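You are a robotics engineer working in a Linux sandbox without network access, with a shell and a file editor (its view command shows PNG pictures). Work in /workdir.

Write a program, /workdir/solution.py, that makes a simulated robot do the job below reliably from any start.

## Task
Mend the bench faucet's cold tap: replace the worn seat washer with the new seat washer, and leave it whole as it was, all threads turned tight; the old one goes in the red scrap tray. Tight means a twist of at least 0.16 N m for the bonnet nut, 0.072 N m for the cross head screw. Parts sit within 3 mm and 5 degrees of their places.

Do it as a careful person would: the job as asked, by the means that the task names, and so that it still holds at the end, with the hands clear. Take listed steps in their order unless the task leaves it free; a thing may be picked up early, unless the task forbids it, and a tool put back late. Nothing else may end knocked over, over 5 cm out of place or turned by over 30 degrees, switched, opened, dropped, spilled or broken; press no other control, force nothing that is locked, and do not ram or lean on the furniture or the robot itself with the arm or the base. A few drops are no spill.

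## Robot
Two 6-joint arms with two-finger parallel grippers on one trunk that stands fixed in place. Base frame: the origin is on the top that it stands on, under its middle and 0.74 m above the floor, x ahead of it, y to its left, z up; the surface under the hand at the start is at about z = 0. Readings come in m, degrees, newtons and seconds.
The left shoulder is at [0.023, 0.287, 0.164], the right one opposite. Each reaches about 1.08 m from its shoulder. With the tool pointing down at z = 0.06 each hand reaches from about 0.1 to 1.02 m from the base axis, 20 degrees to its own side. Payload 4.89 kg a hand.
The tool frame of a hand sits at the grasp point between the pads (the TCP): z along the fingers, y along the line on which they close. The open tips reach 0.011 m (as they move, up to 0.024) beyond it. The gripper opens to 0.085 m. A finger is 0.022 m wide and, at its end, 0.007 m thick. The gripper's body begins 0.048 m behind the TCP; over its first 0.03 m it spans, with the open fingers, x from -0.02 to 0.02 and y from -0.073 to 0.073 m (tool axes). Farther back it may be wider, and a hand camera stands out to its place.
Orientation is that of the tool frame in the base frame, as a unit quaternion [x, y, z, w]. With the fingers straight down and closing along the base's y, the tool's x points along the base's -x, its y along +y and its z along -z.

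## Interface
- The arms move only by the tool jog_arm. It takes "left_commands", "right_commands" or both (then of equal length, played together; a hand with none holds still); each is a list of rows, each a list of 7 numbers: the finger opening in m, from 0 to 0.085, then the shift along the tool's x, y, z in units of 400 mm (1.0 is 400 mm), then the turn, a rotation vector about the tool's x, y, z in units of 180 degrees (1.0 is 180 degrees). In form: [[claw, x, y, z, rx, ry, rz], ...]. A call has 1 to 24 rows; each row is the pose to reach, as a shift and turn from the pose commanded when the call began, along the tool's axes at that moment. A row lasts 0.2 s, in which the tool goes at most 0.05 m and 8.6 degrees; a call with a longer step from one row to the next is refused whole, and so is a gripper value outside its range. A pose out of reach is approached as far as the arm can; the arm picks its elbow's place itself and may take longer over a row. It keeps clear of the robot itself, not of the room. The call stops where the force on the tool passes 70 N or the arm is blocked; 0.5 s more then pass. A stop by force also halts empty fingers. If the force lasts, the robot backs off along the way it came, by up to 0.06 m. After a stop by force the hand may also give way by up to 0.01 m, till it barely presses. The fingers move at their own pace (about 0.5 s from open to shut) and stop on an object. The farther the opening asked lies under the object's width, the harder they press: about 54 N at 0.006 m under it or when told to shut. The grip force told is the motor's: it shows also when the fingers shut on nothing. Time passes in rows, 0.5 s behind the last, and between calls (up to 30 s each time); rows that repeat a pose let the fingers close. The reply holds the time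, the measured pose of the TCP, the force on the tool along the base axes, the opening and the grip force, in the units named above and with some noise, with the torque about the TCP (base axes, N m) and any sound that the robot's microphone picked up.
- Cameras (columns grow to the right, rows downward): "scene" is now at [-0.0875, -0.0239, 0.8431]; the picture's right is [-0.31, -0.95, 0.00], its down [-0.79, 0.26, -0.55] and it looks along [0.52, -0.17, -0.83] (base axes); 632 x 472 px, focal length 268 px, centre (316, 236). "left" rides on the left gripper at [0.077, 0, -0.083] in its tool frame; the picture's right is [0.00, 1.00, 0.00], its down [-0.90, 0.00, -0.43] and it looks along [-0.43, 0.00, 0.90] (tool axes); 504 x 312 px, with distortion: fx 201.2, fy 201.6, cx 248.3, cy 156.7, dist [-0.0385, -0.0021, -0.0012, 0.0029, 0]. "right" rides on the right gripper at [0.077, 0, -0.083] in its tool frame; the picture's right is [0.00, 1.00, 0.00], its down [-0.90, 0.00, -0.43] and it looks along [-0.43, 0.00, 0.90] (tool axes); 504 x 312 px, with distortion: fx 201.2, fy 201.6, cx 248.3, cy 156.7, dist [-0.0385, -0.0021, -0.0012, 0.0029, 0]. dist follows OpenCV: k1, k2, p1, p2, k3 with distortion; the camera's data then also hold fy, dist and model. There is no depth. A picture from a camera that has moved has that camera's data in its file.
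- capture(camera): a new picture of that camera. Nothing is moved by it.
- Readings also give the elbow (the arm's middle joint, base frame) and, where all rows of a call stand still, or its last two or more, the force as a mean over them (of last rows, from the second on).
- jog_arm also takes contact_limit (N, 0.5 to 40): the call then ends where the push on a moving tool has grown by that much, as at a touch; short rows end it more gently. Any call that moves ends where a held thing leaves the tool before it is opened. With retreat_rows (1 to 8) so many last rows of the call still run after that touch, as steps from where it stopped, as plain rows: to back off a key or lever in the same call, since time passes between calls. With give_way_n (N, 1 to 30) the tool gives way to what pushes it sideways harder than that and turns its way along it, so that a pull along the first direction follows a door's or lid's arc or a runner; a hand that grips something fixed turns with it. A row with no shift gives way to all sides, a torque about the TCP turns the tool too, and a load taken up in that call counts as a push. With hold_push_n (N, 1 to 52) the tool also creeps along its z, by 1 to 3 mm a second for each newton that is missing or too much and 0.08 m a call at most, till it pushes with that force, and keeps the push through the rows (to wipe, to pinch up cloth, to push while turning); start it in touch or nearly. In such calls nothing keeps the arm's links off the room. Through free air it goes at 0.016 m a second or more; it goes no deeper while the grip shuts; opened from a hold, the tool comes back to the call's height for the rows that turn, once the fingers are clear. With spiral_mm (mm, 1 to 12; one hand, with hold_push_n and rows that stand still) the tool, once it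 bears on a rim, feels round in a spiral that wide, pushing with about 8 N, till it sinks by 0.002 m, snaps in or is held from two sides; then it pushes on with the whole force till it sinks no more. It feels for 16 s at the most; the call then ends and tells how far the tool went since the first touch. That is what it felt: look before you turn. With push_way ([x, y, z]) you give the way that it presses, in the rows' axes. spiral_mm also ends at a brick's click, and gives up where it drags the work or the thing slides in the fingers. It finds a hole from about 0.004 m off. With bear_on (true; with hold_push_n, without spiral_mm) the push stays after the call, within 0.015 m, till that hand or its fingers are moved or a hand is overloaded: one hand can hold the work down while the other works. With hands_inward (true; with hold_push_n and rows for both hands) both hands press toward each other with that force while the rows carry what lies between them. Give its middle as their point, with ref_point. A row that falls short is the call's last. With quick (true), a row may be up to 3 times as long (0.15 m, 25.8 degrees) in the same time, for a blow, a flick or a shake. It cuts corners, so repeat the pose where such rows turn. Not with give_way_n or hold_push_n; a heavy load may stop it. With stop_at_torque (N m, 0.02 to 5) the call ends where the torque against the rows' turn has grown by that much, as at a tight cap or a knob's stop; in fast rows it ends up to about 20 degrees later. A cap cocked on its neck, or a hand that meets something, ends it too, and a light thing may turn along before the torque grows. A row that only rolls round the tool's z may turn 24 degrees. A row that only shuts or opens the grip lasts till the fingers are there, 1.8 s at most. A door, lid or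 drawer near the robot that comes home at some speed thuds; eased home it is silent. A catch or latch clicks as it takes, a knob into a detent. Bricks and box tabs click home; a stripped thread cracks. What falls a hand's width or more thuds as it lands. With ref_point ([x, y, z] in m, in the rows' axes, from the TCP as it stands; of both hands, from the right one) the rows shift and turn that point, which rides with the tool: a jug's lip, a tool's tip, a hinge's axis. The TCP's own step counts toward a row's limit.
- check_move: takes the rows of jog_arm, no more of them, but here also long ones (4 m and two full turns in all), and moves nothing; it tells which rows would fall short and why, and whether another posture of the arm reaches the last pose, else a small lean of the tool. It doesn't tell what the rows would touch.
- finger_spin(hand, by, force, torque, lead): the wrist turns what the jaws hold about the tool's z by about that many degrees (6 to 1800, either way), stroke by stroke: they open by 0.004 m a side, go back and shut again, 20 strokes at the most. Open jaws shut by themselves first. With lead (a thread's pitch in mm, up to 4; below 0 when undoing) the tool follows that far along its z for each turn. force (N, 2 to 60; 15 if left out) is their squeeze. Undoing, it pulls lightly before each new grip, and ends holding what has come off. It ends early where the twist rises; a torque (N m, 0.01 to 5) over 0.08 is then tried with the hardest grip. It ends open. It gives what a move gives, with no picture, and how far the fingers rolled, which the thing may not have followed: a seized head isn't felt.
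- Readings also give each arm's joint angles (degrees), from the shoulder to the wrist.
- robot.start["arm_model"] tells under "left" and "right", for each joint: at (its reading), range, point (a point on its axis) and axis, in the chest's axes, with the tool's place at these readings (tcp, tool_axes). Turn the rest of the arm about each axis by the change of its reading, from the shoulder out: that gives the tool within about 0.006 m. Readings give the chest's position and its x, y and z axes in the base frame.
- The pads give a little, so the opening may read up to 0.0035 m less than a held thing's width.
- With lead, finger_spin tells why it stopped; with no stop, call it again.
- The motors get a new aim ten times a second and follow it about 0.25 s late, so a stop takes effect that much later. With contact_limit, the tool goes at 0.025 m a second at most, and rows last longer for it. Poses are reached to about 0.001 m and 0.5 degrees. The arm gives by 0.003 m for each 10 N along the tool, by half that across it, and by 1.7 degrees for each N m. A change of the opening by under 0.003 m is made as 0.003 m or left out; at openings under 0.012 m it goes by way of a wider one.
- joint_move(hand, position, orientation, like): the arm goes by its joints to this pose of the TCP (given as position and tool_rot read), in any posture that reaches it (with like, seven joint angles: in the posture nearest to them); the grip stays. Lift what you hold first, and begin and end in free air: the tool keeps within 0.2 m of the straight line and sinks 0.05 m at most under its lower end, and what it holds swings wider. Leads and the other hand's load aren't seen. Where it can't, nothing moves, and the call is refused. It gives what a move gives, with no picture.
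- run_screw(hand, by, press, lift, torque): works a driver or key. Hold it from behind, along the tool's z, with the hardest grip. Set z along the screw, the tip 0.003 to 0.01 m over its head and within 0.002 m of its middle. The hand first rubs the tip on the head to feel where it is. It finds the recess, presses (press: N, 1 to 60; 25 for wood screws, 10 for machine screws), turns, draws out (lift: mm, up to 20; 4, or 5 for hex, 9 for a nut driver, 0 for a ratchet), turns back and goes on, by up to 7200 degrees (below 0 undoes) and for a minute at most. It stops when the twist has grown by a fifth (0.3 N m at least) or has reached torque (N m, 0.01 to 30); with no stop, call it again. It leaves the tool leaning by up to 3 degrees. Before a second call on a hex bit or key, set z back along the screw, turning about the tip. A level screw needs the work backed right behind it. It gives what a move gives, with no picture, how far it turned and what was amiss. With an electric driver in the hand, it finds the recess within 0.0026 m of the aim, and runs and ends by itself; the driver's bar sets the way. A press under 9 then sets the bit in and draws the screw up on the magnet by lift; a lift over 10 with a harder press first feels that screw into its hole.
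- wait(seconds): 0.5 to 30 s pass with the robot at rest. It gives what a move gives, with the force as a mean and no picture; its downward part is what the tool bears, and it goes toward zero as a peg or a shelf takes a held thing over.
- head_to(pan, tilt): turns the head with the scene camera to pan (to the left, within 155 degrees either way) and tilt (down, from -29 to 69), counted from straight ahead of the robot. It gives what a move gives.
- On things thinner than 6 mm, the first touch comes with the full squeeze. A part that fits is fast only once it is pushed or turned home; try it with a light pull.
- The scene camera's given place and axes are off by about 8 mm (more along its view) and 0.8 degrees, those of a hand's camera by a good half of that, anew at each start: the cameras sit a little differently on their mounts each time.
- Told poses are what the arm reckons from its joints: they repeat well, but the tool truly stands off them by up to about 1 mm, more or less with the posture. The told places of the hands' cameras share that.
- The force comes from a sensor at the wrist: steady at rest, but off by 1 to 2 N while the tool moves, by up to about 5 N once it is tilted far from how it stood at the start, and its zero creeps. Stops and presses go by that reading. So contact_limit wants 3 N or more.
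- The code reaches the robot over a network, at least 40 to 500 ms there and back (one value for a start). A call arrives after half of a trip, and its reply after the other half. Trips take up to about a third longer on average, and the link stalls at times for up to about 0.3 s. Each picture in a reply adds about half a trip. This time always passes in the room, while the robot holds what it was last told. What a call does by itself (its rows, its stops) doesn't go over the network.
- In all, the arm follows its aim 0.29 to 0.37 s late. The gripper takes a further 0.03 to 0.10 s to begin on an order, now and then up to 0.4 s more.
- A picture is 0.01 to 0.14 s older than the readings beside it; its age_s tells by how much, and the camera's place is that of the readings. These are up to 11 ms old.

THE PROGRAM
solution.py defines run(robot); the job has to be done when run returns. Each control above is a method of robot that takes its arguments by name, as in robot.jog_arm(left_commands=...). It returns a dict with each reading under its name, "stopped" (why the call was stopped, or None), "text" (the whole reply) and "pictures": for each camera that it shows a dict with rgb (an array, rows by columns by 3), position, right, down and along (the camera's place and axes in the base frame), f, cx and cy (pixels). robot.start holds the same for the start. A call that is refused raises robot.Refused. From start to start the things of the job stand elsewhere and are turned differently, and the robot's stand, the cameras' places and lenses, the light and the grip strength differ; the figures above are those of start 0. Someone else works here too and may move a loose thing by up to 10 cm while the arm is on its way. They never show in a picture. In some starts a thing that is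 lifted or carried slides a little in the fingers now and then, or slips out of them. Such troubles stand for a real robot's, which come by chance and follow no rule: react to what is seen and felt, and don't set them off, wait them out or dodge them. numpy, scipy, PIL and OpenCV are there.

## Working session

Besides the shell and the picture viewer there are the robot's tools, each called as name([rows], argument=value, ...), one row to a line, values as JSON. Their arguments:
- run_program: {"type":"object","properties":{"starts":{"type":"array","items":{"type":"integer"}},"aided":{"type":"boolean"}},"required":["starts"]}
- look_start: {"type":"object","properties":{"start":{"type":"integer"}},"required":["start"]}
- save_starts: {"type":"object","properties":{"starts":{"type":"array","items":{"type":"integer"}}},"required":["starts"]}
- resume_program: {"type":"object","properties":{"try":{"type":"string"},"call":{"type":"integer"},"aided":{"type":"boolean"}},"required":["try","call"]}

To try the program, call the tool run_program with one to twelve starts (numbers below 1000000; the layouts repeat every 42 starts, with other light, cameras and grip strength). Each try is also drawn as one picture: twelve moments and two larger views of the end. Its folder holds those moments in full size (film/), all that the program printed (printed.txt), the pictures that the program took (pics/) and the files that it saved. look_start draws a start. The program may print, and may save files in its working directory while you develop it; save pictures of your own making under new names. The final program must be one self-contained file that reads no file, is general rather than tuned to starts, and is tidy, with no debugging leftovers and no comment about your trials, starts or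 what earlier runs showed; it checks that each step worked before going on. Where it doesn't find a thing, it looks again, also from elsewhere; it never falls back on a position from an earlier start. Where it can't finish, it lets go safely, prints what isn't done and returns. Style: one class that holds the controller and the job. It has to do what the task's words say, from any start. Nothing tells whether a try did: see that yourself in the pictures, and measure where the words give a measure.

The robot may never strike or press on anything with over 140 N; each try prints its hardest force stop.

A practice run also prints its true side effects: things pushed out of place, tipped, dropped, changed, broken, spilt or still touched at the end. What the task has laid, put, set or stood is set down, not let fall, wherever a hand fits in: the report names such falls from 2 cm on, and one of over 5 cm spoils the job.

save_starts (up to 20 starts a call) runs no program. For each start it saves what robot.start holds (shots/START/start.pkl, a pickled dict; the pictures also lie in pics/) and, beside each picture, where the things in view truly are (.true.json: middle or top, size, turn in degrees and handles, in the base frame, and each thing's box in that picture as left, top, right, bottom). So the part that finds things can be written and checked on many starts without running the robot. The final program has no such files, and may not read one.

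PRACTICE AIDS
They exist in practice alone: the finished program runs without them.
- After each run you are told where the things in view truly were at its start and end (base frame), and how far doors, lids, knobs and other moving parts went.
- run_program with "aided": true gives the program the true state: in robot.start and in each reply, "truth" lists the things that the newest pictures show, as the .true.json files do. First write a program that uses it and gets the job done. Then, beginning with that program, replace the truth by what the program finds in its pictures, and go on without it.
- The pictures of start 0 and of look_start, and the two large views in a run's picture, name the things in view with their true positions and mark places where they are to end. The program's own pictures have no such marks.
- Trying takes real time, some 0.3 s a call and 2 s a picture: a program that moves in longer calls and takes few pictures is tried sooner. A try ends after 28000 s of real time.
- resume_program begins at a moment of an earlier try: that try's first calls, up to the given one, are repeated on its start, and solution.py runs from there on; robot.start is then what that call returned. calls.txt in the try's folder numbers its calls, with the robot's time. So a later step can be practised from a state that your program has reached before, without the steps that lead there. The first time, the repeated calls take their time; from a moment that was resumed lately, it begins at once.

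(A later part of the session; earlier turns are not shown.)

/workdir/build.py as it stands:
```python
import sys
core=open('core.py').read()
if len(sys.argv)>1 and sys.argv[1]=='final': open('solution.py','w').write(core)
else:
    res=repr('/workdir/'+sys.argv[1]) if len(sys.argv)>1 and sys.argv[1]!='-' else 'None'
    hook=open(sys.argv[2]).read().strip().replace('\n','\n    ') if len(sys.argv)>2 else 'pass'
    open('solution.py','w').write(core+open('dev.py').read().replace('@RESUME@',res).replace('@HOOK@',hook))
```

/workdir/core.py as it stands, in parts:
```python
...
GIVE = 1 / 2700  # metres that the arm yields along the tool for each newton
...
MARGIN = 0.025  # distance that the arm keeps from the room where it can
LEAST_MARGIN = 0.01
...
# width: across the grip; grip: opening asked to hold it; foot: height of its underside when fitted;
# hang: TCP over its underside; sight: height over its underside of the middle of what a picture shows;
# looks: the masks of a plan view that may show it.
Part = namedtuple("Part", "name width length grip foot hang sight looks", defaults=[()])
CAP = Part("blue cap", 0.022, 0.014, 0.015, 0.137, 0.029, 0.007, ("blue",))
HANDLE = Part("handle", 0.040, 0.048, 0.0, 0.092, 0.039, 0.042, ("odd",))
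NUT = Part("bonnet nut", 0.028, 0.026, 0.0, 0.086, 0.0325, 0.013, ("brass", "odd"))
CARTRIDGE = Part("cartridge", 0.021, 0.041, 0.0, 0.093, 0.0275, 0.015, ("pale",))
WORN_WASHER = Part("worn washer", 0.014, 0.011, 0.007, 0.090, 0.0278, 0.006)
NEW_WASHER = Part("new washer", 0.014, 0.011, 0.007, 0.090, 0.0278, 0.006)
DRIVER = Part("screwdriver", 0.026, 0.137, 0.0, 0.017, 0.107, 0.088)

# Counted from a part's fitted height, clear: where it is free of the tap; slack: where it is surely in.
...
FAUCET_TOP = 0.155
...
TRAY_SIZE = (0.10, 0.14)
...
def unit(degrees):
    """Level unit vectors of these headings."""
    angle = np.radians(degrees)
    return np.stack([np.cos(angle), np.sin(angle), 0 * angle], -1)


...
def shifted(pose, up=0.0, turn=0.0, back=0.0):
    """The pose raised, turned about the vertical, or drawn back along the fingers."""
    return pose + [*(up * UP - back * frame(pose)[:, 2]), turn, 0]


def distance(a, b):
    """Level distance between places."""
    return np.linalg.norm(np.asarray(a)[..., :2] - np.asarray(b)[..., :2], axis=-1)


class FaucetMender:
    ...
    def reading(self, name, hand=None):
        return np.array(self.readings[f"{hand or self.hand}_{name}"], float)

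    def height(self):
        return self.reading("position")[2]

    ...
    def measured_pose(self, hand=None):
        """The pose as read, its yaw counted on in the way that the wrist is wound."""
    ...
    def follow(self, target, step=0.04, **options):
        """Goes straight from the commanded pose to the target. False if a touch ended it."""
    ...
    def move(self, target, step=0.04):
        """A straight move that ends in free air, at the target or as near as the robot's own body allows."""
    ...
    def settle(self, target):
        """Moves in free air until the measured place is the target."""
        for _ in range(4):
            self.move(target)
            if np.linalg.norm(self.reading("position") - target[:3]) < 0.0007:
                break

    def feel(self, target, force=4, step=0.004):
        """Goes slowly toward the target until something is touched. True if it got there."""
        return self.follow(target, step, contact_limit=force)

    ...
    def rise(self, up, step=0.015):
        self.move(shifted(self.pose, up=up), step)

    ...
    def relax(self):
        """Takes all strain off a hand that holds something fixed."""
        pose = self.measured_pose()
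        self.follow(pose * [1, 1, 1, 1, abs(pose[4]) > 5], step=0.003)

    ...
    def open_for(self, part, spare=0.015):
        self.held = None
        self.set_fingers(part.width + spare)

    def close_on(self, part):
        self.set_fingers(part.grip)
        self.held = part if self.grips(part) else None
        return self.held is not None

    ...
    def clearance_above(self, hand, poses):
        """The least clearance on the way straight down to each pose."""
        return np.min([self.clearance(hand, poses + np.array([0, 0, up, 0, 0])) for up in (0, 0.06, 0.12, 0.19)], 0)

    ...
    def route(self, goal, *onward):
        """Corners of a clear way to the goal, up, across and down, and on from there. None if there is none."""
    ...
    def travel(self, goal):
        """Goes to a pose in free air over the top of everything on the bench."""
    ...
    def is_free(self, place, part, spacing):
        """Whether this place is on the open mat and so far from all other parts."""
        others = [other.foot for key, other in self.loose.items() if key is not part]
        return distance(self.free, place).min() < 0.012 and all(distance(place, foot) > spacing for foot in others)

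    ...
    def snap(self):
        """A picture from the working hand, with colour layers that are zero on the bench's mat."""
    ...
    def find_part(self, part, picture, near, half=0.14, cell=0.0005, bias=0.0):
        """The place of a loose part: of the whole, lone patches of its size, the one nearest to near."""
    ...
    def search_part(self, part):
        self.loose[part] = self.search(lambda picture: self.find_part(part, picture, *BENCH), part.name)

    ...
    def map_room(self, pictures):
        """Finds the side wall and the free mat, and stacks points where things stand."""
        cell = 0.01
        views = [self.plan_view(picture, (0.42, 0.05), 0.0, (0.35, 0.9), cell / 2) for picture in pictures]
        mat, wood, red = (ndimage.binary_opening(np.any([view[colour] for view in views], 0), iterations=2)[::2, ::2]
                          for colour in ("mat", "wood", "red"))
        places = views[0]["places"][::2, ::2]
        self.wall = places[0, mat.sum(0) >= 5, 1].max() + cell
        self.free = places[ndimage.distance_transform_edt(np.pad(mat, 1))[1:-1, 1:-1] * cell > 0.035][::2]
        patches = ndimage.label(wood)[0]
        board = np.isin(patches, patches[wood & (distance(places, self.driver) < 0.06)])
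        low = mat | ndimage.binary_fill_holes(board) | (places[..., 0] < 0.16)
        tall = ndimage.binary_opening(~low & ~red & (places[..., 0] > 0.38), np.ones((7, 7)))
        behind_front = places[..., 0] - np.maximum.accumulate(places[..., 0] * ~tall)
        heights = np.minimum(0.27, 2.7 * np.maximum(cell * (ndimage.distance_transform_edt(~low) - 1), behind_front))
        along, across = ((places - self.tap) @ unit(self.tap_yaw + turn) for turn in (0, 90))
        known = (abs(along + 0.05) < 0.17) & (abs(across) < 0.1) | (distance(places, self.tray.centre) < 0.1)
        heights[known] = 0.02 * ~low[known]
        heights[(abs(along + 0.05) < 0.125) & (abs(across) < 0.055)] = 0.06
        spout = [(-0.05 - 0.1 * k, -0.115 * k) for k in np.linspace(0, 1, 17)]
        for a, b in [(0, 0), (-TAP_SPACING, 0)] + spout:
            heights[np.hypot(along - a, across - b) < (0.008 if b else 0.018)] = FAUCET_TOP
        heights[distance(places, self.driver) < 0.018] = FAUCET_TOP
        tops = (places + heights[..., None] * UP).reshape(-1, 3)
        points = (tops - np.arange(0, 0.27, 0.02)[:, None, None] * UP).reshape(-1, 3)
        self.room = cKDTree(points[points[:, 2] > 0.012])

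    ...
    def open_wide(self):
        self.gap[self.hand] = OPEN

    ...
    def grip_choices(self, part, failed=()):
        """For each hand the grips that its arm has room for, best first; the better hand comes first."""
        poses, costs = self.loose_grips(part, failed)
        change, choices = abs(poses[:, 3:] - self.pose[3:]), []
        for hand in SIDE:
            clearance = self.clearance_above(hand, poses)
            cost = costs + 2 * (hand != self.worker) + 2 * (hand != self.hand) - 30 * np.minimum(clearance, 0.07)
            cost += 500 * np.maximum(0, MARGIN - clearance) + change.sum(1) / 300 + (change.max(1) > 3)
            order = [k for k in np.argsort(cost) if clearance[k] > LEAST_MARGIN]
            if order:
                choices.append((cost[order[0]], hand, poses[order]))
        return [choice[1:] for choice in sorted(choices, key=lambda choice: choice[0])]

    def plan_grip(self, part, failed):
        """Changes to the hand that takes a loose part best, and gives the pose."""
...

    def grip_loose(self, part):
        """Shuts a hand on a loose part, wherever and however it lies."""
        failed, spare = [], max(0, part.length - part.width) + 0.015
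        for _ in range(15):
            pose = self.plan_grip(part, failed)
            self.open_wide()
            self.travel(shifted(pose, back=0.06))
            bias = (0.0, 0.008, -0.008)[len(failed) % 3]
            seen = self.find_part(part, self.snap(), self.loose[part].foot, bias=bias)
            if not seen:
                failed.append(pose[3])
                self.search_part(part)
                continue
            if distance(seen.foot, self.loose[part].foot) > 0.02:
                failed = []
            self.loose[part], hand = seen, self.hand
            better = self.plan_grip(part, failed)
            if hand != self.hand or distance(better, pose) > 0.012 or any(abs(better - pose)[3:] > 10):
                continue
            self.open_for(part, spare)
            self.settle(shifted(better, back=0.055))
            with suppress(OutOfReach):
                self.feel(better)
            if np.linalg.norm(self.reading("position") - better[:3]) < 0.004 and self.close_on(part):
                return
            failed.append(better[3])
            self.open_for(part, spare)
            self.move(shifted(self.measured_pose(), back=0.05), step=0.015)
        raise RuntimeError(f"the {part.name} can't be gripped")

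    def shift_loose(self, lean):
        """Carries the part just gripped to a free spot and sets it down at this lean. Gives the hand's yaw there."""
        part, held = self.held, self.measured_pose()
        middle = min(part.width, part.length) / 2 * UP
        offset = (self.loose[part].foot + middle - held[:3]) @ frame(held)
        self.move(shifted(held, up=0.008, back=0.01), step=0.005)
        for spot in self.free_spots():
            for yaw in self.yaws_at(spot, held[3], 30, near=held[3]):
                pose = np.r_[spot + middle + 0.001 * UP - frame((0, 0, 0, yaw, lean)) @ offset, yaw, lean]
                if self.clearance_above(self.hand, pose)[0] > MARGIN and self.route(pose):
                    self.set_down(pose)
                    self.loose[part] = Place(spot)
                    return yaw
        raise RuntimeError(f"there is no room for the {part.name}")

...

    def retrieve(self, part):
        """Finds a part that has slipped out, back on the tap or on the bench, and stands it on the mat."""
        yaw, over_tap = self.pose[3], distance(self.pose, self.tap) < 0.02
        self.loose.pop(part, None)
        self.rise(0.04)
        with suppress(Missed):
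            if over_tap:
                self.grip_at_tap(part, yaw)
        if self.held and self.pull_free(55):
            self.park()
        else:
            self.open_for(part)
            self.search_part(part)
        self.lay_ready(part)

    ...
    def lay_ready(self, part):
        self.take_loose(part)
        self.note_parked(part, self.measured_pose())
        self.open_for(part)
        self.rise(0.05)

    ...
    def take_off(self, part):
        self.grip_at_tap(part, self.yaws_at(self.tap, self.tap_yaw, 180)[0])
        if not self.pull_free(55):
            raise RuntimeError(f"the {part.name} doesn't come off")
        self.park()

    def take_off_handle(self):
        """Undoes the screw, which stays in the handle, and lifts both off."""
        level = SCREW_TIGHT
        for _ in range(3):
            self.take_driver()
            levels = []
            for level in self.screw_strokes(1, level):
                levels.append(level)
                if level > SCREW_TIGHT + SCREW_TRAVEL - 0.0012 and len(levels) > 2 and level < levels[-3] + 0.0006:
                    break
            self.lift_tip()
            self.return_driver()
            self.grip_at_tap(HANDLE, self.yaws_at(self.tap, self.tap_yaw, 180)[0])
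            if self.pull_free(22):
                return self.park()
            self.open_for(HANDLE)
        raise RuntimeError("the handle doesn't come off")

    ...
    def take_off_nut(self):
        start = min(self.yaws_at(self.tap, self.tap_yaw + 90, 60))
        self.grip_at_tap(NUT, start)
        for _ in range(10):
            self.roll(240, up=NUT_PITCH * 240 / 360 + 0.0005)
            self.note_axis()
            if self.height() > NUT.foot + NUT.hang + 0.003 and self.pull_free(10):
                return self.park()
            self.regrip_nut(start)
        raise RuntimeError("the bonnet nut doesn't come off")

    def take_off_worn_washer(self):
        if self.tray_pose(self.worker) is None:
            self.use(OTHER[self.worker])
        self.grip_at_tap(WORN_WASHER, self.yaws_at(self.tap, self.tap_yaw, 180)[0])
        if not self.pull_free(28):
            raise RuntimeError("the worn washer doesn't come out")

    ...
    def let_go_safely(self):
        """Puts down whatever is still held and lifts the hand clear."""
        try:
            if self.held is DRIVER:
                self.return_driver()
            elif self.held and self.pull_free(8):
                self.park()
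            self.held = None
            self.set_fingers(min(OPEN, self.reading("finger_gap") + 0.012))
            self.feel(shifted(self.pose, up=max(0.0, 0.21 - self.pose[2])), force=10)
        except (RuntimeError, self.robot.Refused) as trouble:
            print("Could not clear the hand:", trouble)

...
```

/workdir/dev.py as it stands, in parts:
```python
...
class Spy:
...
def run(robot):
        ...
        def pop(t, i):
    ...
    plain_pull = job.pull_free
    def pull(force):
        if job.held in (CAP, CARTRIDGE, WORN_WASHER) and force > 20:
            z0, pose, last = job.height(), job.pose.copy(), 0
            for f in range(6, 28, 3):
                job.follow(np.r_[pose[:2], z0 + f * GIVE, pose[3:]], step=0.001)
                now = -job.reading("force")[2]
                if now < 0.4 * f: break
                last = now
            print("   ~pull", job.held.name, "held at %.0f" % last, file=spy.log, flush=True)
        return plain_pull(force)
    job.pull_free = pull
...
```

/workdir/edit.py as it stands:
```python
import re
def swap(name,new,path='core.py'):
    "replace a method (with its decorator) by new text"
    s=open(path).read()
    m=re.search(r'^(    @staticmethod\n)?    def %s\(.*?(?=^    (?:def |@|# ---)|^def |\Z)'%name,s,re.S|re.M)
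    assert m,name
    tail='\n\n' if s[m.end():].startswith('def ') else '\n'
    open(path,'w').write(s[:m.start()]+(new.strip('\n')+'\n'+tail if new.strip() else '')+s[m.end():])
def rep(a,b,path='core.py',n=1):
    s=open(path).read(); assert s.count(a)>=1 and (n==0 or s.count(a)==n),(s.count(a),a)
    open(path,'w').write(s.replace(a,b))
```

```bash
cd /workdir && sed -n '250,330p' runs/046_start26/x_log.txt | cut -c1-200
```

```text
256  474.6 r   240.4  -156.1  218.2  159.1  -0.1 F  -0.1   0.1  -0.8 Tz -0.01 g 28.0 50N move<travel<set_down<park<take_off_nut  
257  476.5 r   307.6  -377.3  217.0  125.7  -0.5 F  -0.4   0.2   0.0 Tz -0.01 g 33.3  0N move<travel<set_down<park<take_off_nut thud 
   practice drop 257 bonnet nut [ 0.308 -0.377  0.217] from tap 0.231
== call 257 t 476 done: take off the bonnet nut worker right tap-true [nan nan]
258  478.1 r   308.1  -376.4  257.9  125.7  -0.0 F   0.2   0.2  -0.4 Tz -0.03 g 33.3  0N move<rise<retrieve  
259  479.9 r   308.1  -376.4  257.9  125.7  -0.0 F   0.0   0.1  -0.4 Tz -0.04 g 43.1  0N set_fingers<open_for<retrieve  
262  484.5 r   300.3   -48.3  398.5    0.2  11.9 F   0.1   0.0   0.0 Tz -0.03 g 43.1  0N move<travel<search<search_part<retrieve  
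263 capture snap<search<search_part<retrieve
   ~find_part bonnet nut [ 0.2933 -0.3142  0.    ] angle 74 n=0 err 0.4 true [0.293, -0.314, 0.017] tilt 0 yaw -16.0
266  488.3 r   307.3  -319.2  208.9  -20.0  15.0 F   0.4   1.1   0.6 Tz  0.01 g 84.8  0N move<travel<grip_loose<take_loose<lay_ready<retrieve  
267  490.1 r   307.0  -319.8   85.4  -20.0  15.0 F   0.3   0.8   0.8 Tz  0.03 g 84.8  0N move<travel<grip_loose<take_loose<lay_ready<retrieve  
268 capture snap<grip_loose<take_loose<lay_ready<retrieve
   ~find_part bonnet nut [ 0.2961 -0.3157  0.    ] angle 135 n=0 err 3.5 true [0.293, -0.314, 0.017] tilt 0 yaw -16.0
271  492.8 r   308.0  -325.5   86.5  -40.0  14.9 F   0.5   0.9   0.5 Tz  0.02 g 84.8  0N move<travel<grip_loose<take_loose<lay_ready<retrieve  
272 capture snap<grip_loose<take_loose<lay_ready<retrieve
   ~find_part bonnet nut [ 0.2953 -0.3162  0.    ] angle 135 n=0 err 3.2 true [0.293, -0.314, 0.017] tilt 0 yaw -16.0
274  495.4 r   308.0  -325.5   86.4  -40.0  14.9 F   0.7   1.0   0.5 Tz  0.03 g 43.7  0N set_fingers<open_for<grip_loose<take_loose<lay_ready<retriev  
275  496.6 r   306.0  -324.9   81.3  -40.0  14.9 F   0.8   1.2   0.5 Tz  0.03 g 43.7  0N move<settle<grip_loose<take_loose<lay_ready<retrieve  
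276  499.8 r   297.9  -318.3   40.1  -40.0  14.7 F   0.5   0.0   1.3 Tz -0.02 g 43.7  0N feel<grip_loose<take_loose<lay_ready<retrieve  STOP
277  501.5 r   297.9  -318.3   40.2  -40.0  14.7 F   0.3   0.5   1.1 Tz  0.00 g 43.7  0N set_fingers<open_for<grip_loose<take_loose<lay_ready<retriev  
278  503.2 r   307.5  -326.9   89.0  -40.0  14.9 F   0.4   0.9   0.0 Tz  0.02 g 43.7  0N move<grip_loose<take_loose<lay_ready<retrieve  
281  505.3 r   316.9  -335.1  136.8  -40.1  14.5 F   0.3   1.4   0.5 Tz  0.02 g 84.8  0N move<travel<grip_loose<take_loose<lay_ready<retrieve  
282  506.6 r   317.7  -334.5  209.3  -40.0  14.9 F   0.5   0.6   0.0 Tz -0.01 g 84.8  0N move<travel<grip_loose<take_loose<lay_ready<retrieve  
283  510.0 r   298.3  -313.4  209.7 -130.2  -0.2 F   0.1   0.0   0.0 Tz -0.01 g 84.8  0N move<travel<grip_loose<take_loose<lay_ready<retrieve  
284  511.8 r   298.1  -312.9   86.3 -130.2  -0.2 F   0.4  -0.2   0.4 Tz -0.01 g 84.8  0N move<travel<grip_loose<take_loose<lay_ready<retrieve  
285 capture snap<grip_loose<take_loose<lay_ready<retrieve
   ~find_part bonnet nut [ 0.2945 -0.3142  0.    ] angle 63 n=0 err 1.5 true [0.293, -0.314, 0.017] tilt 0 yaw -16.0
289  515.0 r   297.8  -313.1  209.9 -130.2  -0.2 F   0.0  -0.6   0.1 Tz -0.01 g 84.8  0N move<travel<grip_loose<take_loose<lay_ready<retrieve  
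290  516.6 r   302.7  -301.3  209.2 -120.0 -14.8 F  -0.3   0.1  -0.2 Tz  0.00 g 84.8  0N move<travel<grip_loose<take_loose<lay_ready<retrieve  
291  518.5 r   301.6  -300.6   85.7 -120.1 -14.8 F  -0.1  -0.1   0.3 Tz -0.01 g 84.8  0N move<travel<grip_loose<take_loose<lay_ready<retrieve  
292 capture snap<grip_loose<take_loose<lay_ready<retrieve
   ~find_part bonnet nut [ 0.2982 -0.308   0.    ] angle 146 n=0 err 8.0 true [0.293, -0.314, 0.017] tilt 0 yaw -16.0
296  521.3 r   307.9  -289.5  134.3 -120.1 -14.7 F   0.4  -0.2  -0.3 Tz -0.04 g 84.8  0N move<travel<grip_loose<take_loose<lay_ready<retrieve  
297  522.6 r   308.8  -289.6  209.5 -120.0 -15.1 F   0.0  -0.1  -0.3 Tz -0.02 g 84.8  0N move<travel<grip_loose<take_loose<lay_ready<retrieve  
298  524.0 r   298.3  -308.1  209.6 -119.9  -0.1 F   0.2   0.7  -0.2 Tz -0.02 g 84.8  0N move<travel<grip_loose<take_loose<lay_ready<retrieve  
299  525.8 r   298.2  -307.7   86.2 -120.0  -0.1 F  -0.1   0.1   0.3 Tz  0.01 g 84.8  0N move<travel<grip_loose<take_loose<lay_ready<retrieve  
300 capture snap<grip_loose<take_loose<lay_ready<retrieve
   ~find_part bonnet nut [ 0.2936 -0.3152  0.    ] angle 55 n=0 err 1.4 true [0.293, -0.314, 0.017] tilt 0 yaw -16.0
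304  528.9 r   298.1  -307.9  209.2 -120.0  -0.1 F   0.1  -0.1  -0.4 Tz -0.01 g 84.8  0N move<travel<grip_loose<take_loose<lay_ready<retrieve  
305  530.3 r   301.7  -301.9  209.8 -120.0 -15.0 F  -0.6  -0.2  -0.3 Tz -0.01 g 84.8  0N move<travel<grip_loose<take_loose<lay_ready<retrieve  
306  532.1 r   300.6  -302.3   85.9 -120.0 -15.0 F  -0.2   0.0   0.3 Tz -0.01 g 84.8  0N move<travel<grip_loose<take_loose<lay_ready<retrieve  
307 capture snap<grip_loose<take_loose<lay_ready<retrieve
   ~find_part bonnet nut [ 0.2972 -0.3082  0.    ] angle 144 n=0 err 7.2 true [0.293, -0.314, 0.017] tilt 0 yaw -16.0
311  534.9 r   307.3  -290.8  133.9 -120.0 -14.9 F  -0.3  -0.3  -0.4 Tz -0.04 g 84.8  0N move<travel<grip_loose<take_loose<lay_ready<retrieve  
312  536.3 r   307.7  -291.1  209.8 -120.0 -14.9 F   0.0   0.0  -0.3 Tz -0.02 g 84.8  0N move<travel<grip_loose<take_loose<lay_ready<retrieve  
313  537.9 r   300.3  -304.5  209.6 -129.9  -0.1 F   0.4   0.2   0.0 Tz -0.01 g 84.8  0N move<travel<grip_loose<take_loose<lay_ready<retrieve  
314  539.7 r   299.0  -305.1   85.5 -129.9  -0.3 F   0.2  -0.1   0.5 Tz -0.01 g 84.8  0N move<travel<grip_loose<take_loose<lay_ready<retrieve  
315 capture snap<grip_loose<take_loose<lay_ready<retrieve
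   ~find_part bonnet nut [ 0.2939 -0.3145  0.    ] angle 67 n=0 err 1.0 true [0.293, -0.314, 0.017] tilt 0 yaw -16.0
319  543.0 r   299.1  -305.1  209.3 -129.9  -0.2 F  -0.1   0.1  -0.5 Tz -0.01 g 84.8  0N move<travel<grip_loose<take_loose<lay_ready<retrieve  
320  544.6 r   302.1  -301.6  209.6 -120.0 -14.9 F  -0.2  -0.3  -0.1 Tz  0.00 g 84.8  0N move<travel<grip_loose<take_loose<lay_ready<retrieve  
321  546.4 r   301.5  -301.4   86.0 -120.0 -14.9 F  -0.1   0.0   0.4 Tz  0.00 g 84.8  0N move<travel<grip_loose<take_loose<lay_ready<retrieve  
322 capture snap<grip_loose<take_loose<lay_ready<retrieve
   ~find_part bonnet nut [ 0.2983 -0.3072  0.    ] angle 147 n=0 err 8.6 true [0.293, -0.314, 0.017] tilt 0 yaw -16.0
326  549.2 r   307.5  -289.4  134.5 -120.0 -15.0 F  -0.2  -0.2  -0.5 Tz -0.01 g 84.8  0N move<travel<grip_loose<take_loose<lay_ready<retrieve  
327  550.6 r   308.1  -290.6  209.8 -120.0 -14.8 F  -0.3  -0.4  -0.7 Tz -0.03 g 84.8  0N move<travel<grip_loose<take_loose<lay_ready<retrieve  
328  552.0 r   298.2  -306.7  209.6 -120.0   0.2 F   0.3   0.4   0.0 Tz -0.01 g 84.8  0N move<travel<grip_loose<take_loose<lay_ready<retrieve  
329  553.8 r   297.7  -307.5   85.7 -120.0   0.1 F   0.3   0.0   0.4 Tz -0.02 g 84.8  0N move<travel<grip_loose<take_loose<lay_ready<retrieve  
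330 capture snap<grip_loose<take_loose<lay_ready<retrieve
   ~find_part bonnet nut [ 0.2933 -0.3153  0.    ] angle 60 n=0 err 1.4 true [0.293, -0.314, 0.017] tilt 0 yaw -16.0
334  557.0 r   297.7  -307.6  209.7 -120.0   0.1 F   0.1   0.2  -0.3 Tz -0.01 g 84.8  0N move<travel<grip_loose<take_loose<lay_ready<retrieve  
335  558.4 r   301.3  -301.7  209.2 -120.1 -15.1 F  -0.6   0.0  -0.3 Tz  0.00 g 84.8  0N move<travel<grip_loose<take_loose<lay_ready<retrieve  
336  560.2 r   301.1  -302.3   85.5 -120.1 -15.0 F  -0.3  -0.1   0.6 Tz  0.00 g 84.8  0N move<travel<grip_loose<take_loose<lay_ready<retrieve  
337 capture snap<grip_loose<take_loose<lay_ready<retrieve
   ~find_part bonnet nut [ 0.2988 -0.3073  0.    ] angle 144 n=0 err 8.9 true [0.293, -0.314, 0.017] tilt 0 yaw -16.0
341  562.9 r   307.4  -290.9  134.7 -120.1 -14.9 F   0.0   0.0  -0.4 Tz -0.03 g 84.8  0N move<travel<grip_loose<take_loose<lay_ready<retrieve  
342  564.3 r   307.4  -290.9  209.3 -120.1 -14.9 F  -0.4   0.4  -0.9 Tz -0.01 g 84.8  0N move<travel<grip_loose<take_loose<lay_ready<retrieve  
343  565.7 r   298.5  -307.2  210.2 -120.1   0.2 F   0.2   0.3   0.0 Tz -0.01 g 84.8  0N move<travel<grip_loose<take_loose<lay_ready<retrieve  
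344  567.5 r   298.4  -307.6   86.0 -120.1   0.1 F   0.0  -0.4   0.2 Tz -0.01 g 84.8  0N move<travel<grip_loose<take_loose<lay_ready<retrieve  
345 capture snap<grip_loose<take_loose<lay_ready<retrieve
   ~find_part bonnet nut [ 0.2936 -0.3156  0.    ] angle 45 n=0 err 1.7 true [0.293, -0.314, 0.017] tilt 0 yaw -16.0
349  570.7 r   298.4  -306.7  209.6 -120.1   0.1 F   0.0  -0.6  -0.4 Tz -0.02 g 84.8  0N move<travel<grip_loose<take_loose<lay_ready<retrieve  
350  572.3 r   304.1  -303.6  209.6 -129.7 -15.2 F  -0.4   0.0  -0.2 Tz  0.00 g 84.8  0N move<travel<grip_loose<take_loose<lay_ready<retrieve  
351  574.1 r   303.5  -303.8   85.6 -129.6 -15.3 F  -0.2  -0.1   0.5 Tz -0.01 g 84.8  0N move<travel<grip_loose<take_loose<lay_ready<retrieve  
352 capture snap<grip_loose<take_loose<lay_ready<retrieve
   ~find_part bonnet nut [ 0.2997 -0.3077  0.    ] angle 49 n=0 err 9.2 true [0.293, -0.314, 0.017] tilt 0 yaw -16.0
356  576.9 r   311.4  -294.0  134.1 -129.6 -15.3 F   0.0   0.4  -0.4 Tz -0.01 g 84.8  0N move<travel<grip_loose<take_loose<lay_ready<retrieve  
357  578.3 r   311.7  -293.9  209.8 -130.2 -15.2 F   0.1  -0.2  -0.5 Tz -0.04 g 84.8  0N move<travel<grip_loose<take_loose<lay_ready<retrieve  
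358  579.7 r   299.6  -307.8  208.8 -130.1   0.2 F   0.4   0.2  -0.2 Tz -0.01 g 84.8  0N move<travel<grip_loose<take_loose<lay_ready<retrieve  
359  581.5 r   299.1  -307.3   85.7 -130.1   0.1 F  -0.4   0.0   0.2 Tz -0.01 g 84.8  0N move<travel<grip_loose<take_loose<lay_ready<retrieve  
360 capture snap<grip_loose<take_loose<lay_ready<retrieve
```

```bash
cd /workdir && cat runs/046_start35/printed.txt | head; grep -n "!!" runs/046_start35/x_log.txt | head -3; awk '/!!/{c++} c>=1' runs/046_start35/x_log.txt | cut -c1-190 | head -40; grep -B12 -m1 "!!" runs/046_start35/x_log.txt | cut -c1-190
```

```text
   !! 246 stopped in row 7 (left hand): the held thing left the tool; the commanded pose is now the measured one
Stopped: the bonnet nut is not to be seen. Not done: pick up the bonnet nut, which has slipped out; pull the cartridge; take out the worn washer; put the worn washer in the scrap tray; fit the new washer; fit the cartridge; fit and tighten the bonnet nut; fit the handle; tighten the screw; fit the cap; clear the hand.
242:   !! 246 stopped in row 7 (left hand): the held thing left the tool; the commanded pose is now the measured one
   !! 246 stopped in row 7 (left hand): the held thing left the tool; the commanded pose is now the measured one
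== call 246 t 522 done: take off the bonnet nut worker left tap-true [nan nan]
247  523.5 l   313.2    95.4  186.0   85.2  -0.2 F  -0.1   0.5  -1.0 Tz -0.01 g  8.8 41N move<rise<retrieve pop 
248  524.9 l   312.4    96.3  209.5   85.2  -0.2 F  -0.9  -0.1  -1.5 Tz -0.01 g  8.8 41N move<travel<hover_over_tap<grip_at_tap<retrieve  
249  526.9 l   312.4    96.3  209.4   85.2  -0.2 F  -0.7  -0.3  -0.8 Tz -0.01 g 42.9  0N set_fingers<open_for<grip_at_tap<retrieve  
250  528.3 l   312.7    96.1  182.7   85.2  -0.2 F   0.1  -0.4   0.3 Tz  0.01 g 42.9  0N move<settle<grip_at_tap<retrieve  
251  532.9 l   312.5    95.9  118.5   85.2  -0.2 F   0.0  -0.6   0.2 Tz -0.01 g 42.9  0N feel<grip_at_tap<retrieve  
252  534.2 l   312.4    95.9  118.5   85.2  -0.2 F   0.0  -0.4   0.6 Tz  0.00 g 42.9  0N move<settle<grip_at_tap<retrieve  
253  536.2 l   311.7    96.3  118.0   85.2  -0.1 F  -3.0   0.6   0.6 Tz -0.01 g 28.0 41N set_fingers<close_on<grip_at_tap<retrieve  
254  539.5 l   311.7    96.3  118.2   85.2  -0.2 F  -1.9   1.3 -29.2 Tz -0.01 g 28.0 41N pull_free<retrieve  
255  541.5 l   311.7    97.3  120.7   85.2  -0.2 F  -2.6   3.6 -32.1 Tz  0.00 g 28.0 41N pull_free<retrieve  
256  543.5 l   310.8    97.3  123.8   85.2  -0.2 F  -1.9   3.5 -32.1 Tz  0.03 g 28.0 40N pull_free<retrieve  
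   ~moved 256 bench faucet [0.264, 0.13, 0.079] -> [0.264, 0.13, 0.081] yaw -66.0 -66.0 tilt 2
257  545.5 l   311.8    97.4  137.3   85.2  -0.4 F  -1.8   3.6 -34.2 Tz  0.02 g 28.5 41N pull_free<retrieve  
   ~moved 257 bench faucet [0.264, 0.13, 0.081] -> [0.265, 0.128, 0.088] yaw -66.0 -65.0 tilt 5
258  546.9 l   311.7    97.6  137.5   85.2  -0.3 F  -0.9  -0.7 -29.5 Tz  0.03 g 28.5 41N relax<pull_free<retrieve  
259  548.9 l   312.0    97.2  136.9   85.4   0.3 F   0.0  -0.6   0.1 Tz  0.00 g 43.2  0N set_fingers<open_for<retrieve  
   ~moved 259 bench faucet [0.265, 0.128, 0.088] -> [0.268, 0.121, 0.077] yaw -65.0 -65.0 tilt 0
262  551.3 l   311.4    97.5  209.0   85.4   0.3 F  -0.3  -0.3  -0.6 Tz  0.00 g 43.2  0N move<travel<search<search_part<retrieve  
263  554.7 l   300.2    50.6  399.7    0.1  12.0 F   0.1  -0.7  -0.1 Tz -0.03 g 43.2  0N move<travel<search<search_part<retrieve  
264 capture snap<search<search_part<retrieve
   ~find_part bonnet nut None true [0.316, 0.088, 0.104] tilt 0 yaw 55.0
267  558.7 l   339.8   249.7  399.5    0.1  12.0 F  -0.5  -1.4   0.3 Tz -0.03 g 43.2  0N move<travel<search<search_part<retrieve  
268 capture snap<search<search_part<retrieve
   ~find_part bonnet nut None true [0.316, 0.088, 0.104] tilt 0 yaw 55.0
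271  561.9 l   400.7   200.1  400.2    0.1  12.0 F  -0.9   0.1   0.4 Tz  0.02 g 43.2  0N move<travel<search<search_part<retrieve  
272 capture snap<search<search_part<retrieve
   ~find_part bonnet nut None true [0.316, 0.088, 0.104] tilt 0 yaw 55.0
275  566.5 l   359.6  -150.1  400.7    0.1  12.0 F   0.4  -0.5   0.5 Tz -0.01 g 43.2  0N move<travel<search<search_part<retrieve  
276 capture snap<search<search_part<retrieve
   ~find_part bonnet nut [ 0.5135 -0.0084  0.    ] angle 30 n=0 err 219.8 true [0.316, 0.088, 0.104] tilt 0 yaw 55.0
279  571.0 l   492.7   -16.6  209.9   20.0 -14.9 F  -0.9   0.6   0.3 Tz -0.04 g 85.1  0N move<travel<grip_loose<take_loose<lay_ready<retrieve  
280  573.0 l   492.3   -16.7   86.0   20.1 -15.0 F  -0.1   0.0   0.5 Tz  0.00 g 85.1  0N move<travel<grip_loose<take_loose<lay_ready<retrieve  
281 capture snap<grip_loose<take_loose<lay_ready<retrieve
   ~find_part bonnet nut None true [0.316, 0.088, 0.104] tilt 0 yaw 55.0
284  576.1 l   480.6   -21.6  134.1   19.9 -15.1 F  -0.9   0.5  -0.7 Tz -0.05 g 85.1  0N move<travel<search<search_part<grip_loose<take_loose<lay_rea  
285  577.7 l   480.4   -20.7  210.0   19.9 -15.1 F  -1.2  -0.2  -0.6 Tz -0.03 g 85.1  0N move<travel<search<search_part<grip_loose<take_loose<lay_rea  
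286  580.9 l   281.0   250.8  399.5    0.0  11.8 F  -0.3  -1.5   0.4 Tz -0.05 g 85.1  0N move<travel<search<search_part<grip_loose<take_loose<lay_rea  
287 capture snap<search<search_part<grip_loose<take_loose<lay_ready<retr
   ~find_part bonnet nut None true [0.316, 0.088, 0.104] tilt 0 yaw 55.0
235  495.0 l   312.5    95.9  122.0 -155.0  -0.2 F   0.0  -0.3  -0.1 Tz  0.02 g 43.2  0N move<settle<regrip_nut<take_off_nut  
236  497.0 l   312.5    95.7  122.0 -155.0  -0.2 F  -0.1  -0.4  -0.1 Tz  0.02 g 28.0 41N set_fingers<close_on<regrip_nut<take_off_nut  
237  500.7 l   312.6    95.8  123.1   85.4  -0.2 F  -0.5   3.4   0.2 Tz -0.01 g 28.0 41N roll<take_off_nut  
238  502.7 l   312.6    95.8  123.1   85.3  -0.2 F   1.5   1.9  -8.1 Tz  0.03 g 28.0 41N pull_free<take_off_nut  
239  504.3 l   312.6    95.8  123.1   85.2  -0.2 F  -1.9   4.7   0.1 Tz  0.03 g 28.0 40N relax<pull_free<take_off_nut  
240  506.7 l   312.6    95.8  123.1   85.2  -0.2 F   0.0  -0.4   0.1 Tz  0.00 g 43.2  0N set_fingers<open_for<regrip_nut<take_off_nut  
241  510.3 l   312.6    95.2  122.9 -154.9  -0.1 F  -0.6  -1.4   0.5 Tz -0.01 g 43.2  0N roll<turn_to<regrip_nut<take_off_nut  
242  511.7 l   312.6    95.2  122.9 -154.8  -0.1 F  -0.5  -1.2   0.3 Tz -0.01 g 43.2  0N move<settle<regrip_nut<take_off_nut  
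243  513.7 l   312.3    95.7  122.9 -154.8  -0.1 F  -1.6   1.2   0.6 Tz -0.01 g 28.0 40N set_fingers<close_on<regrip_nut<take_off_nut  
244  517.4 l   312.6    95.7  124.4   85.2  -0.2 F   0.2   0.2  -0.9 Tz  0.00 g 28.0 41N roll<take_off_nut  
245  519.4 l   312.9    95.6  128.3   85.2  -0.2 F  -0.1   0.7  -0.9 Tz -0.02 g 28.0 40N pull_free<take_off_nut  
246  521.6 l   312.5    95.6  145.6   85.2  -0.2 F  -0.2  -0.3  -0.2 Tz  0.01 g  8.8 40N feel<pull_free<take_off_nut  STOP
   !! 246 stopped in row 7 (left hand): the held thing left the tool; the commanded pose is now the measured one
```

```bash
cd /workdir && cp core.py old/core_046.py && python - <<'EOF'
from edit import *
# pull force per part
rep('''# hang: TCP over its underside; sight: height over its underside of the middle of what a picture shows;
# looks: the masks of a plan view that may show it.
Part = namedtuple("Part", "name width length grip foot hang sight looks", defaults=[()])
CAP = Part("blue cap", 0.022, 0.014, 0.015, 0.137, 0.029, 0.007, ("blue",))
HANDLE = Part("handle", 0.040, 0.048, 0.0, 0.092, 0.039, 0.042, ("odd",))
NUT = Part("bonnet nut", 0.028, 0.026, 0.0, 0.086, 0.0325, 0.013, ("brass", "odd"))
CARTRIDGE = Part("cartridge", 0.021, 0.041, 0.0, 0.093, 0.0275, 0.015, ("pale",))
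WORN_WASHER = Part("worn washer", 0.014, 0.011, 0.007, 0.090, 0.0278, 0.006)
NEW_WASHER = Part("new washer", 0.014, 0.011, 0.007, 0.090, 0.0278, 0.006)
DRIVER = Part("screwdriver", 0.026, 0.137, 0.0, 0.017, 0.107, 0.088)
''','''# hang: TCP over its underside; sight: height over its underside of the middle of what a picture shows;
# pull: the most force that may draw it off; looks: the masks of a plan view that may show it.
Part = namedtuple("Part", "name width length grip foot hang sight pull looks", defaults=[()])
CAP = Part("blue cap", 0.022, 0.014, 0.015, 0.137, 0.029, 0.007, 46, ("blue",))
HANDLE = Part("handle", 0.040, 0.048, 0.0, 0.092, 0.039, 0.042, 22, ("odd",))
NUT = Part("bonnet nut", 0.028, 0.026, 0.0, 0.086, 0.0325, 0.013, 10, ("brass", "odd"))
CARTRIDGE = Part("cartridge", 0.021, 0.041, 0.0, 0.093, 0.0275, 0.015, 55, ("pale",))
WORN_WASHER = Part("worn washer", 0.014, 0.011, 0.007, 0.090, 0.0278, 0.006, 28)
NEW_WASHER = Part("new washer", 0.014, 0.011, 0.007, 0.090, 0.0278, 0.006, 28)
DRIVER = Part("screwdriver", 0.026, 0.137, 0.0, 0.017, 0.107, 0.088, 10)
''')
swap('pull_free','''
    def pull_free(self):
        """Draws the held part up off the tap, with no more force than it may take. False if it stays."""
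        start, force = self.height(), self.held.pull
        for pull in np.r_[np.arange(28, force, 9), force]:
            self.follow(np.r_[self.pose[:2], start + pull * GIVE, self.pose[3:]], step=0.001)
            if self.height() > start + 0.6 * pull * GIVE and self.reading("force")[2] > -min(12, 0.6 * pull):
                return self.feel(np.r_[self.pose[:2], FAUCET_TOP + self.held.hang, self.pose[3:]], 12)
        self.relax()
        return False
''')
swap('retrieve','''
    def retrieve(self, part):
        """Finds a part that has slipped out, back on the tap or on the bench, and stands it on the mat."""
        self.loose.pop(part, None)
        self.open_for(part)
        self.rise(0.04)
        with suppress(Missed):
            if distance(self.pose, self.tap) < 0.1:
                self.take_off_nut() if part is NUT else self.take_off(part)
        if part not in self.loose:
            self.search_part(part)
        self.lay_ready(part)
''')
rep('if not self.pull_free(55):\n            raise RuntimeError(f"the {part.name} doesn\'t come off")','if not self.pull_free():\n            raise RuntimeError(f"the {part.name} doesn\'t come off")')
rep('self.pull_free(22)','self.pull_free()')
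rep('self.pull_free(10)','self.pull_free()')
rep('self.pull_free(28)','self.pull_free()')
rep('self.pull_free(55)','self.pull_free()')
rep('self.pull_free(8)','self.pull_free()')
# the worker takes whatever stands on a free spot
rep('''        change, choices = abs(poses[:, 3:] - self.pose[3:]), []
''','''        change, choices = abs(poses[:, 3:] - self.pose[3:]), []
        helping = 50 if self.is_free(self.loose[part].foot, part, 0.05) else 2
''')
rep('cost = costs + 2 * (hand != self.worker) + 2','cost = costs + helping * (hand != self.worker) + 2')
# room for a leaning hand close to the mat
rep('if self.clearance_above(self.hand, pose)[0] > MARGIN and self.route(pose):','if self.clearance_above(self.hand, pose)[0] > (MARGIN if lean < 60 else LEAST_MARGIN) and self.route(pose):')
# the tray's floor is clear
rep('''        heights[(abs(along + 0.05) < 0.125)''','''        in_tray = [abs((places - self.tray.centre) @ unit(self.tray.angle + turn)) < size / 2 - 0.008
                   for turn, size in zip((90, 0), TRAY_SIZE)]
        heights[np.all(in_tray, 0)] = 0
        heights[(abs(along + 0.05) < 0.125)''')
swap('grip_loose','''
    def grip_loose(self, part):
        """Shuts a hand on a loose part, wherever and however it lies."""
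        failed, spare, looks = [], max(0, part.length - part.width) + 0.015, 0
        for _ in range(18):
            pose = self.plan_grip(part, failed)
            self.open_wide()
            self.travel(shifted(pose, back=0.06))
            bias = (0.0, 0.008, -0.008)[len(failed) % 3]
            seen = self.find_part(part, self.snap(), self.loose[part].foot, bias=bias)
            if not seen:
                failed.append(pose[3])
                self.search_part(part)
                continue
            if distance(seen.foot, self.loose[part].foot) > 0.02:
                failed, looks = [], 0
            self.loose[part], hand, looks = seen, self.hand, looks + 1
            better = self.plan_grip(part, failed)
            changed = distance(better, pose) > 0.012 or any(abs(better - pose)[3:] > 10)
            if hand != self.hand or changed and looks < 3:
                continue
            if changed:
                self.travel(shifted(better, back=0.06))
            self.open_for(part, spare)
            self.settle(shifted(better, back=0.055))
            with suppress(OutOfReach):
                self.feel(better)
            if np.linalg.norm(self.reading("position") - better[:3]) < 0.004 and self.close_on(part):
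                return
            failed.append(better[3])
            looks = 0
            self.open_for(part, spare)
            self.move(shifted(self.measured_pose(), back=0.05), step=0.015)
        raise RuntimeError(f"the {part.name} can't be gripped")
''')
rep('''    def pull(force):
        if job.held in (CAP, CARTRIDGE, WORN_WASHER) and force > 20:''','''    def pull():
        if job.held in (CAP, CARTRIDGE, WORN_WASHER):''','dev.py')
rep('return plain_pull(force)','return plain_pull()','dev.py')
EOF
grep -n "pull_free" core.py; grep -h "~pull" runs/04[0-6]*/x_log.txt | sort | uniq -c; python -m pyflakes core.py
```

```text
702:    def pull_free(self):
1185:        if not self.pull_free():
1202:            if self.pull_free():
1222:            if self.height() > NUT.foot + NUT.hang + 0.003 and self.pull_free():
1231:        if not self.pull_free():
1275:            if not self.pull_free():
1320:            elif self.held and self.pull_free():
     21    ~pull blue cap held at 0
      1    ~pull cartridge held at 0
      1    ~pull cartridge held at 12
      1    ~pull cartridge held at 13
      1    ~pull cartridge held at 15
      3    ~pull cartridge held at 16
      1    ~pull cartridge held at 18
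      3    ~pull cartridge held at 19
      2    ~pull cartridge held at 20
      2    ~pull cartridge held at 22
      2    ~pull cartridge held at 23
      1    ~pull cartridge held at 25
     16    ~pull worn washer held at 0
python3.13: No module named pyflakes
```

```bash
cd /workdir && python build.py && python -c "import ast;ast.parse(open('solution.py').read())"
```

```text
(no output)
```

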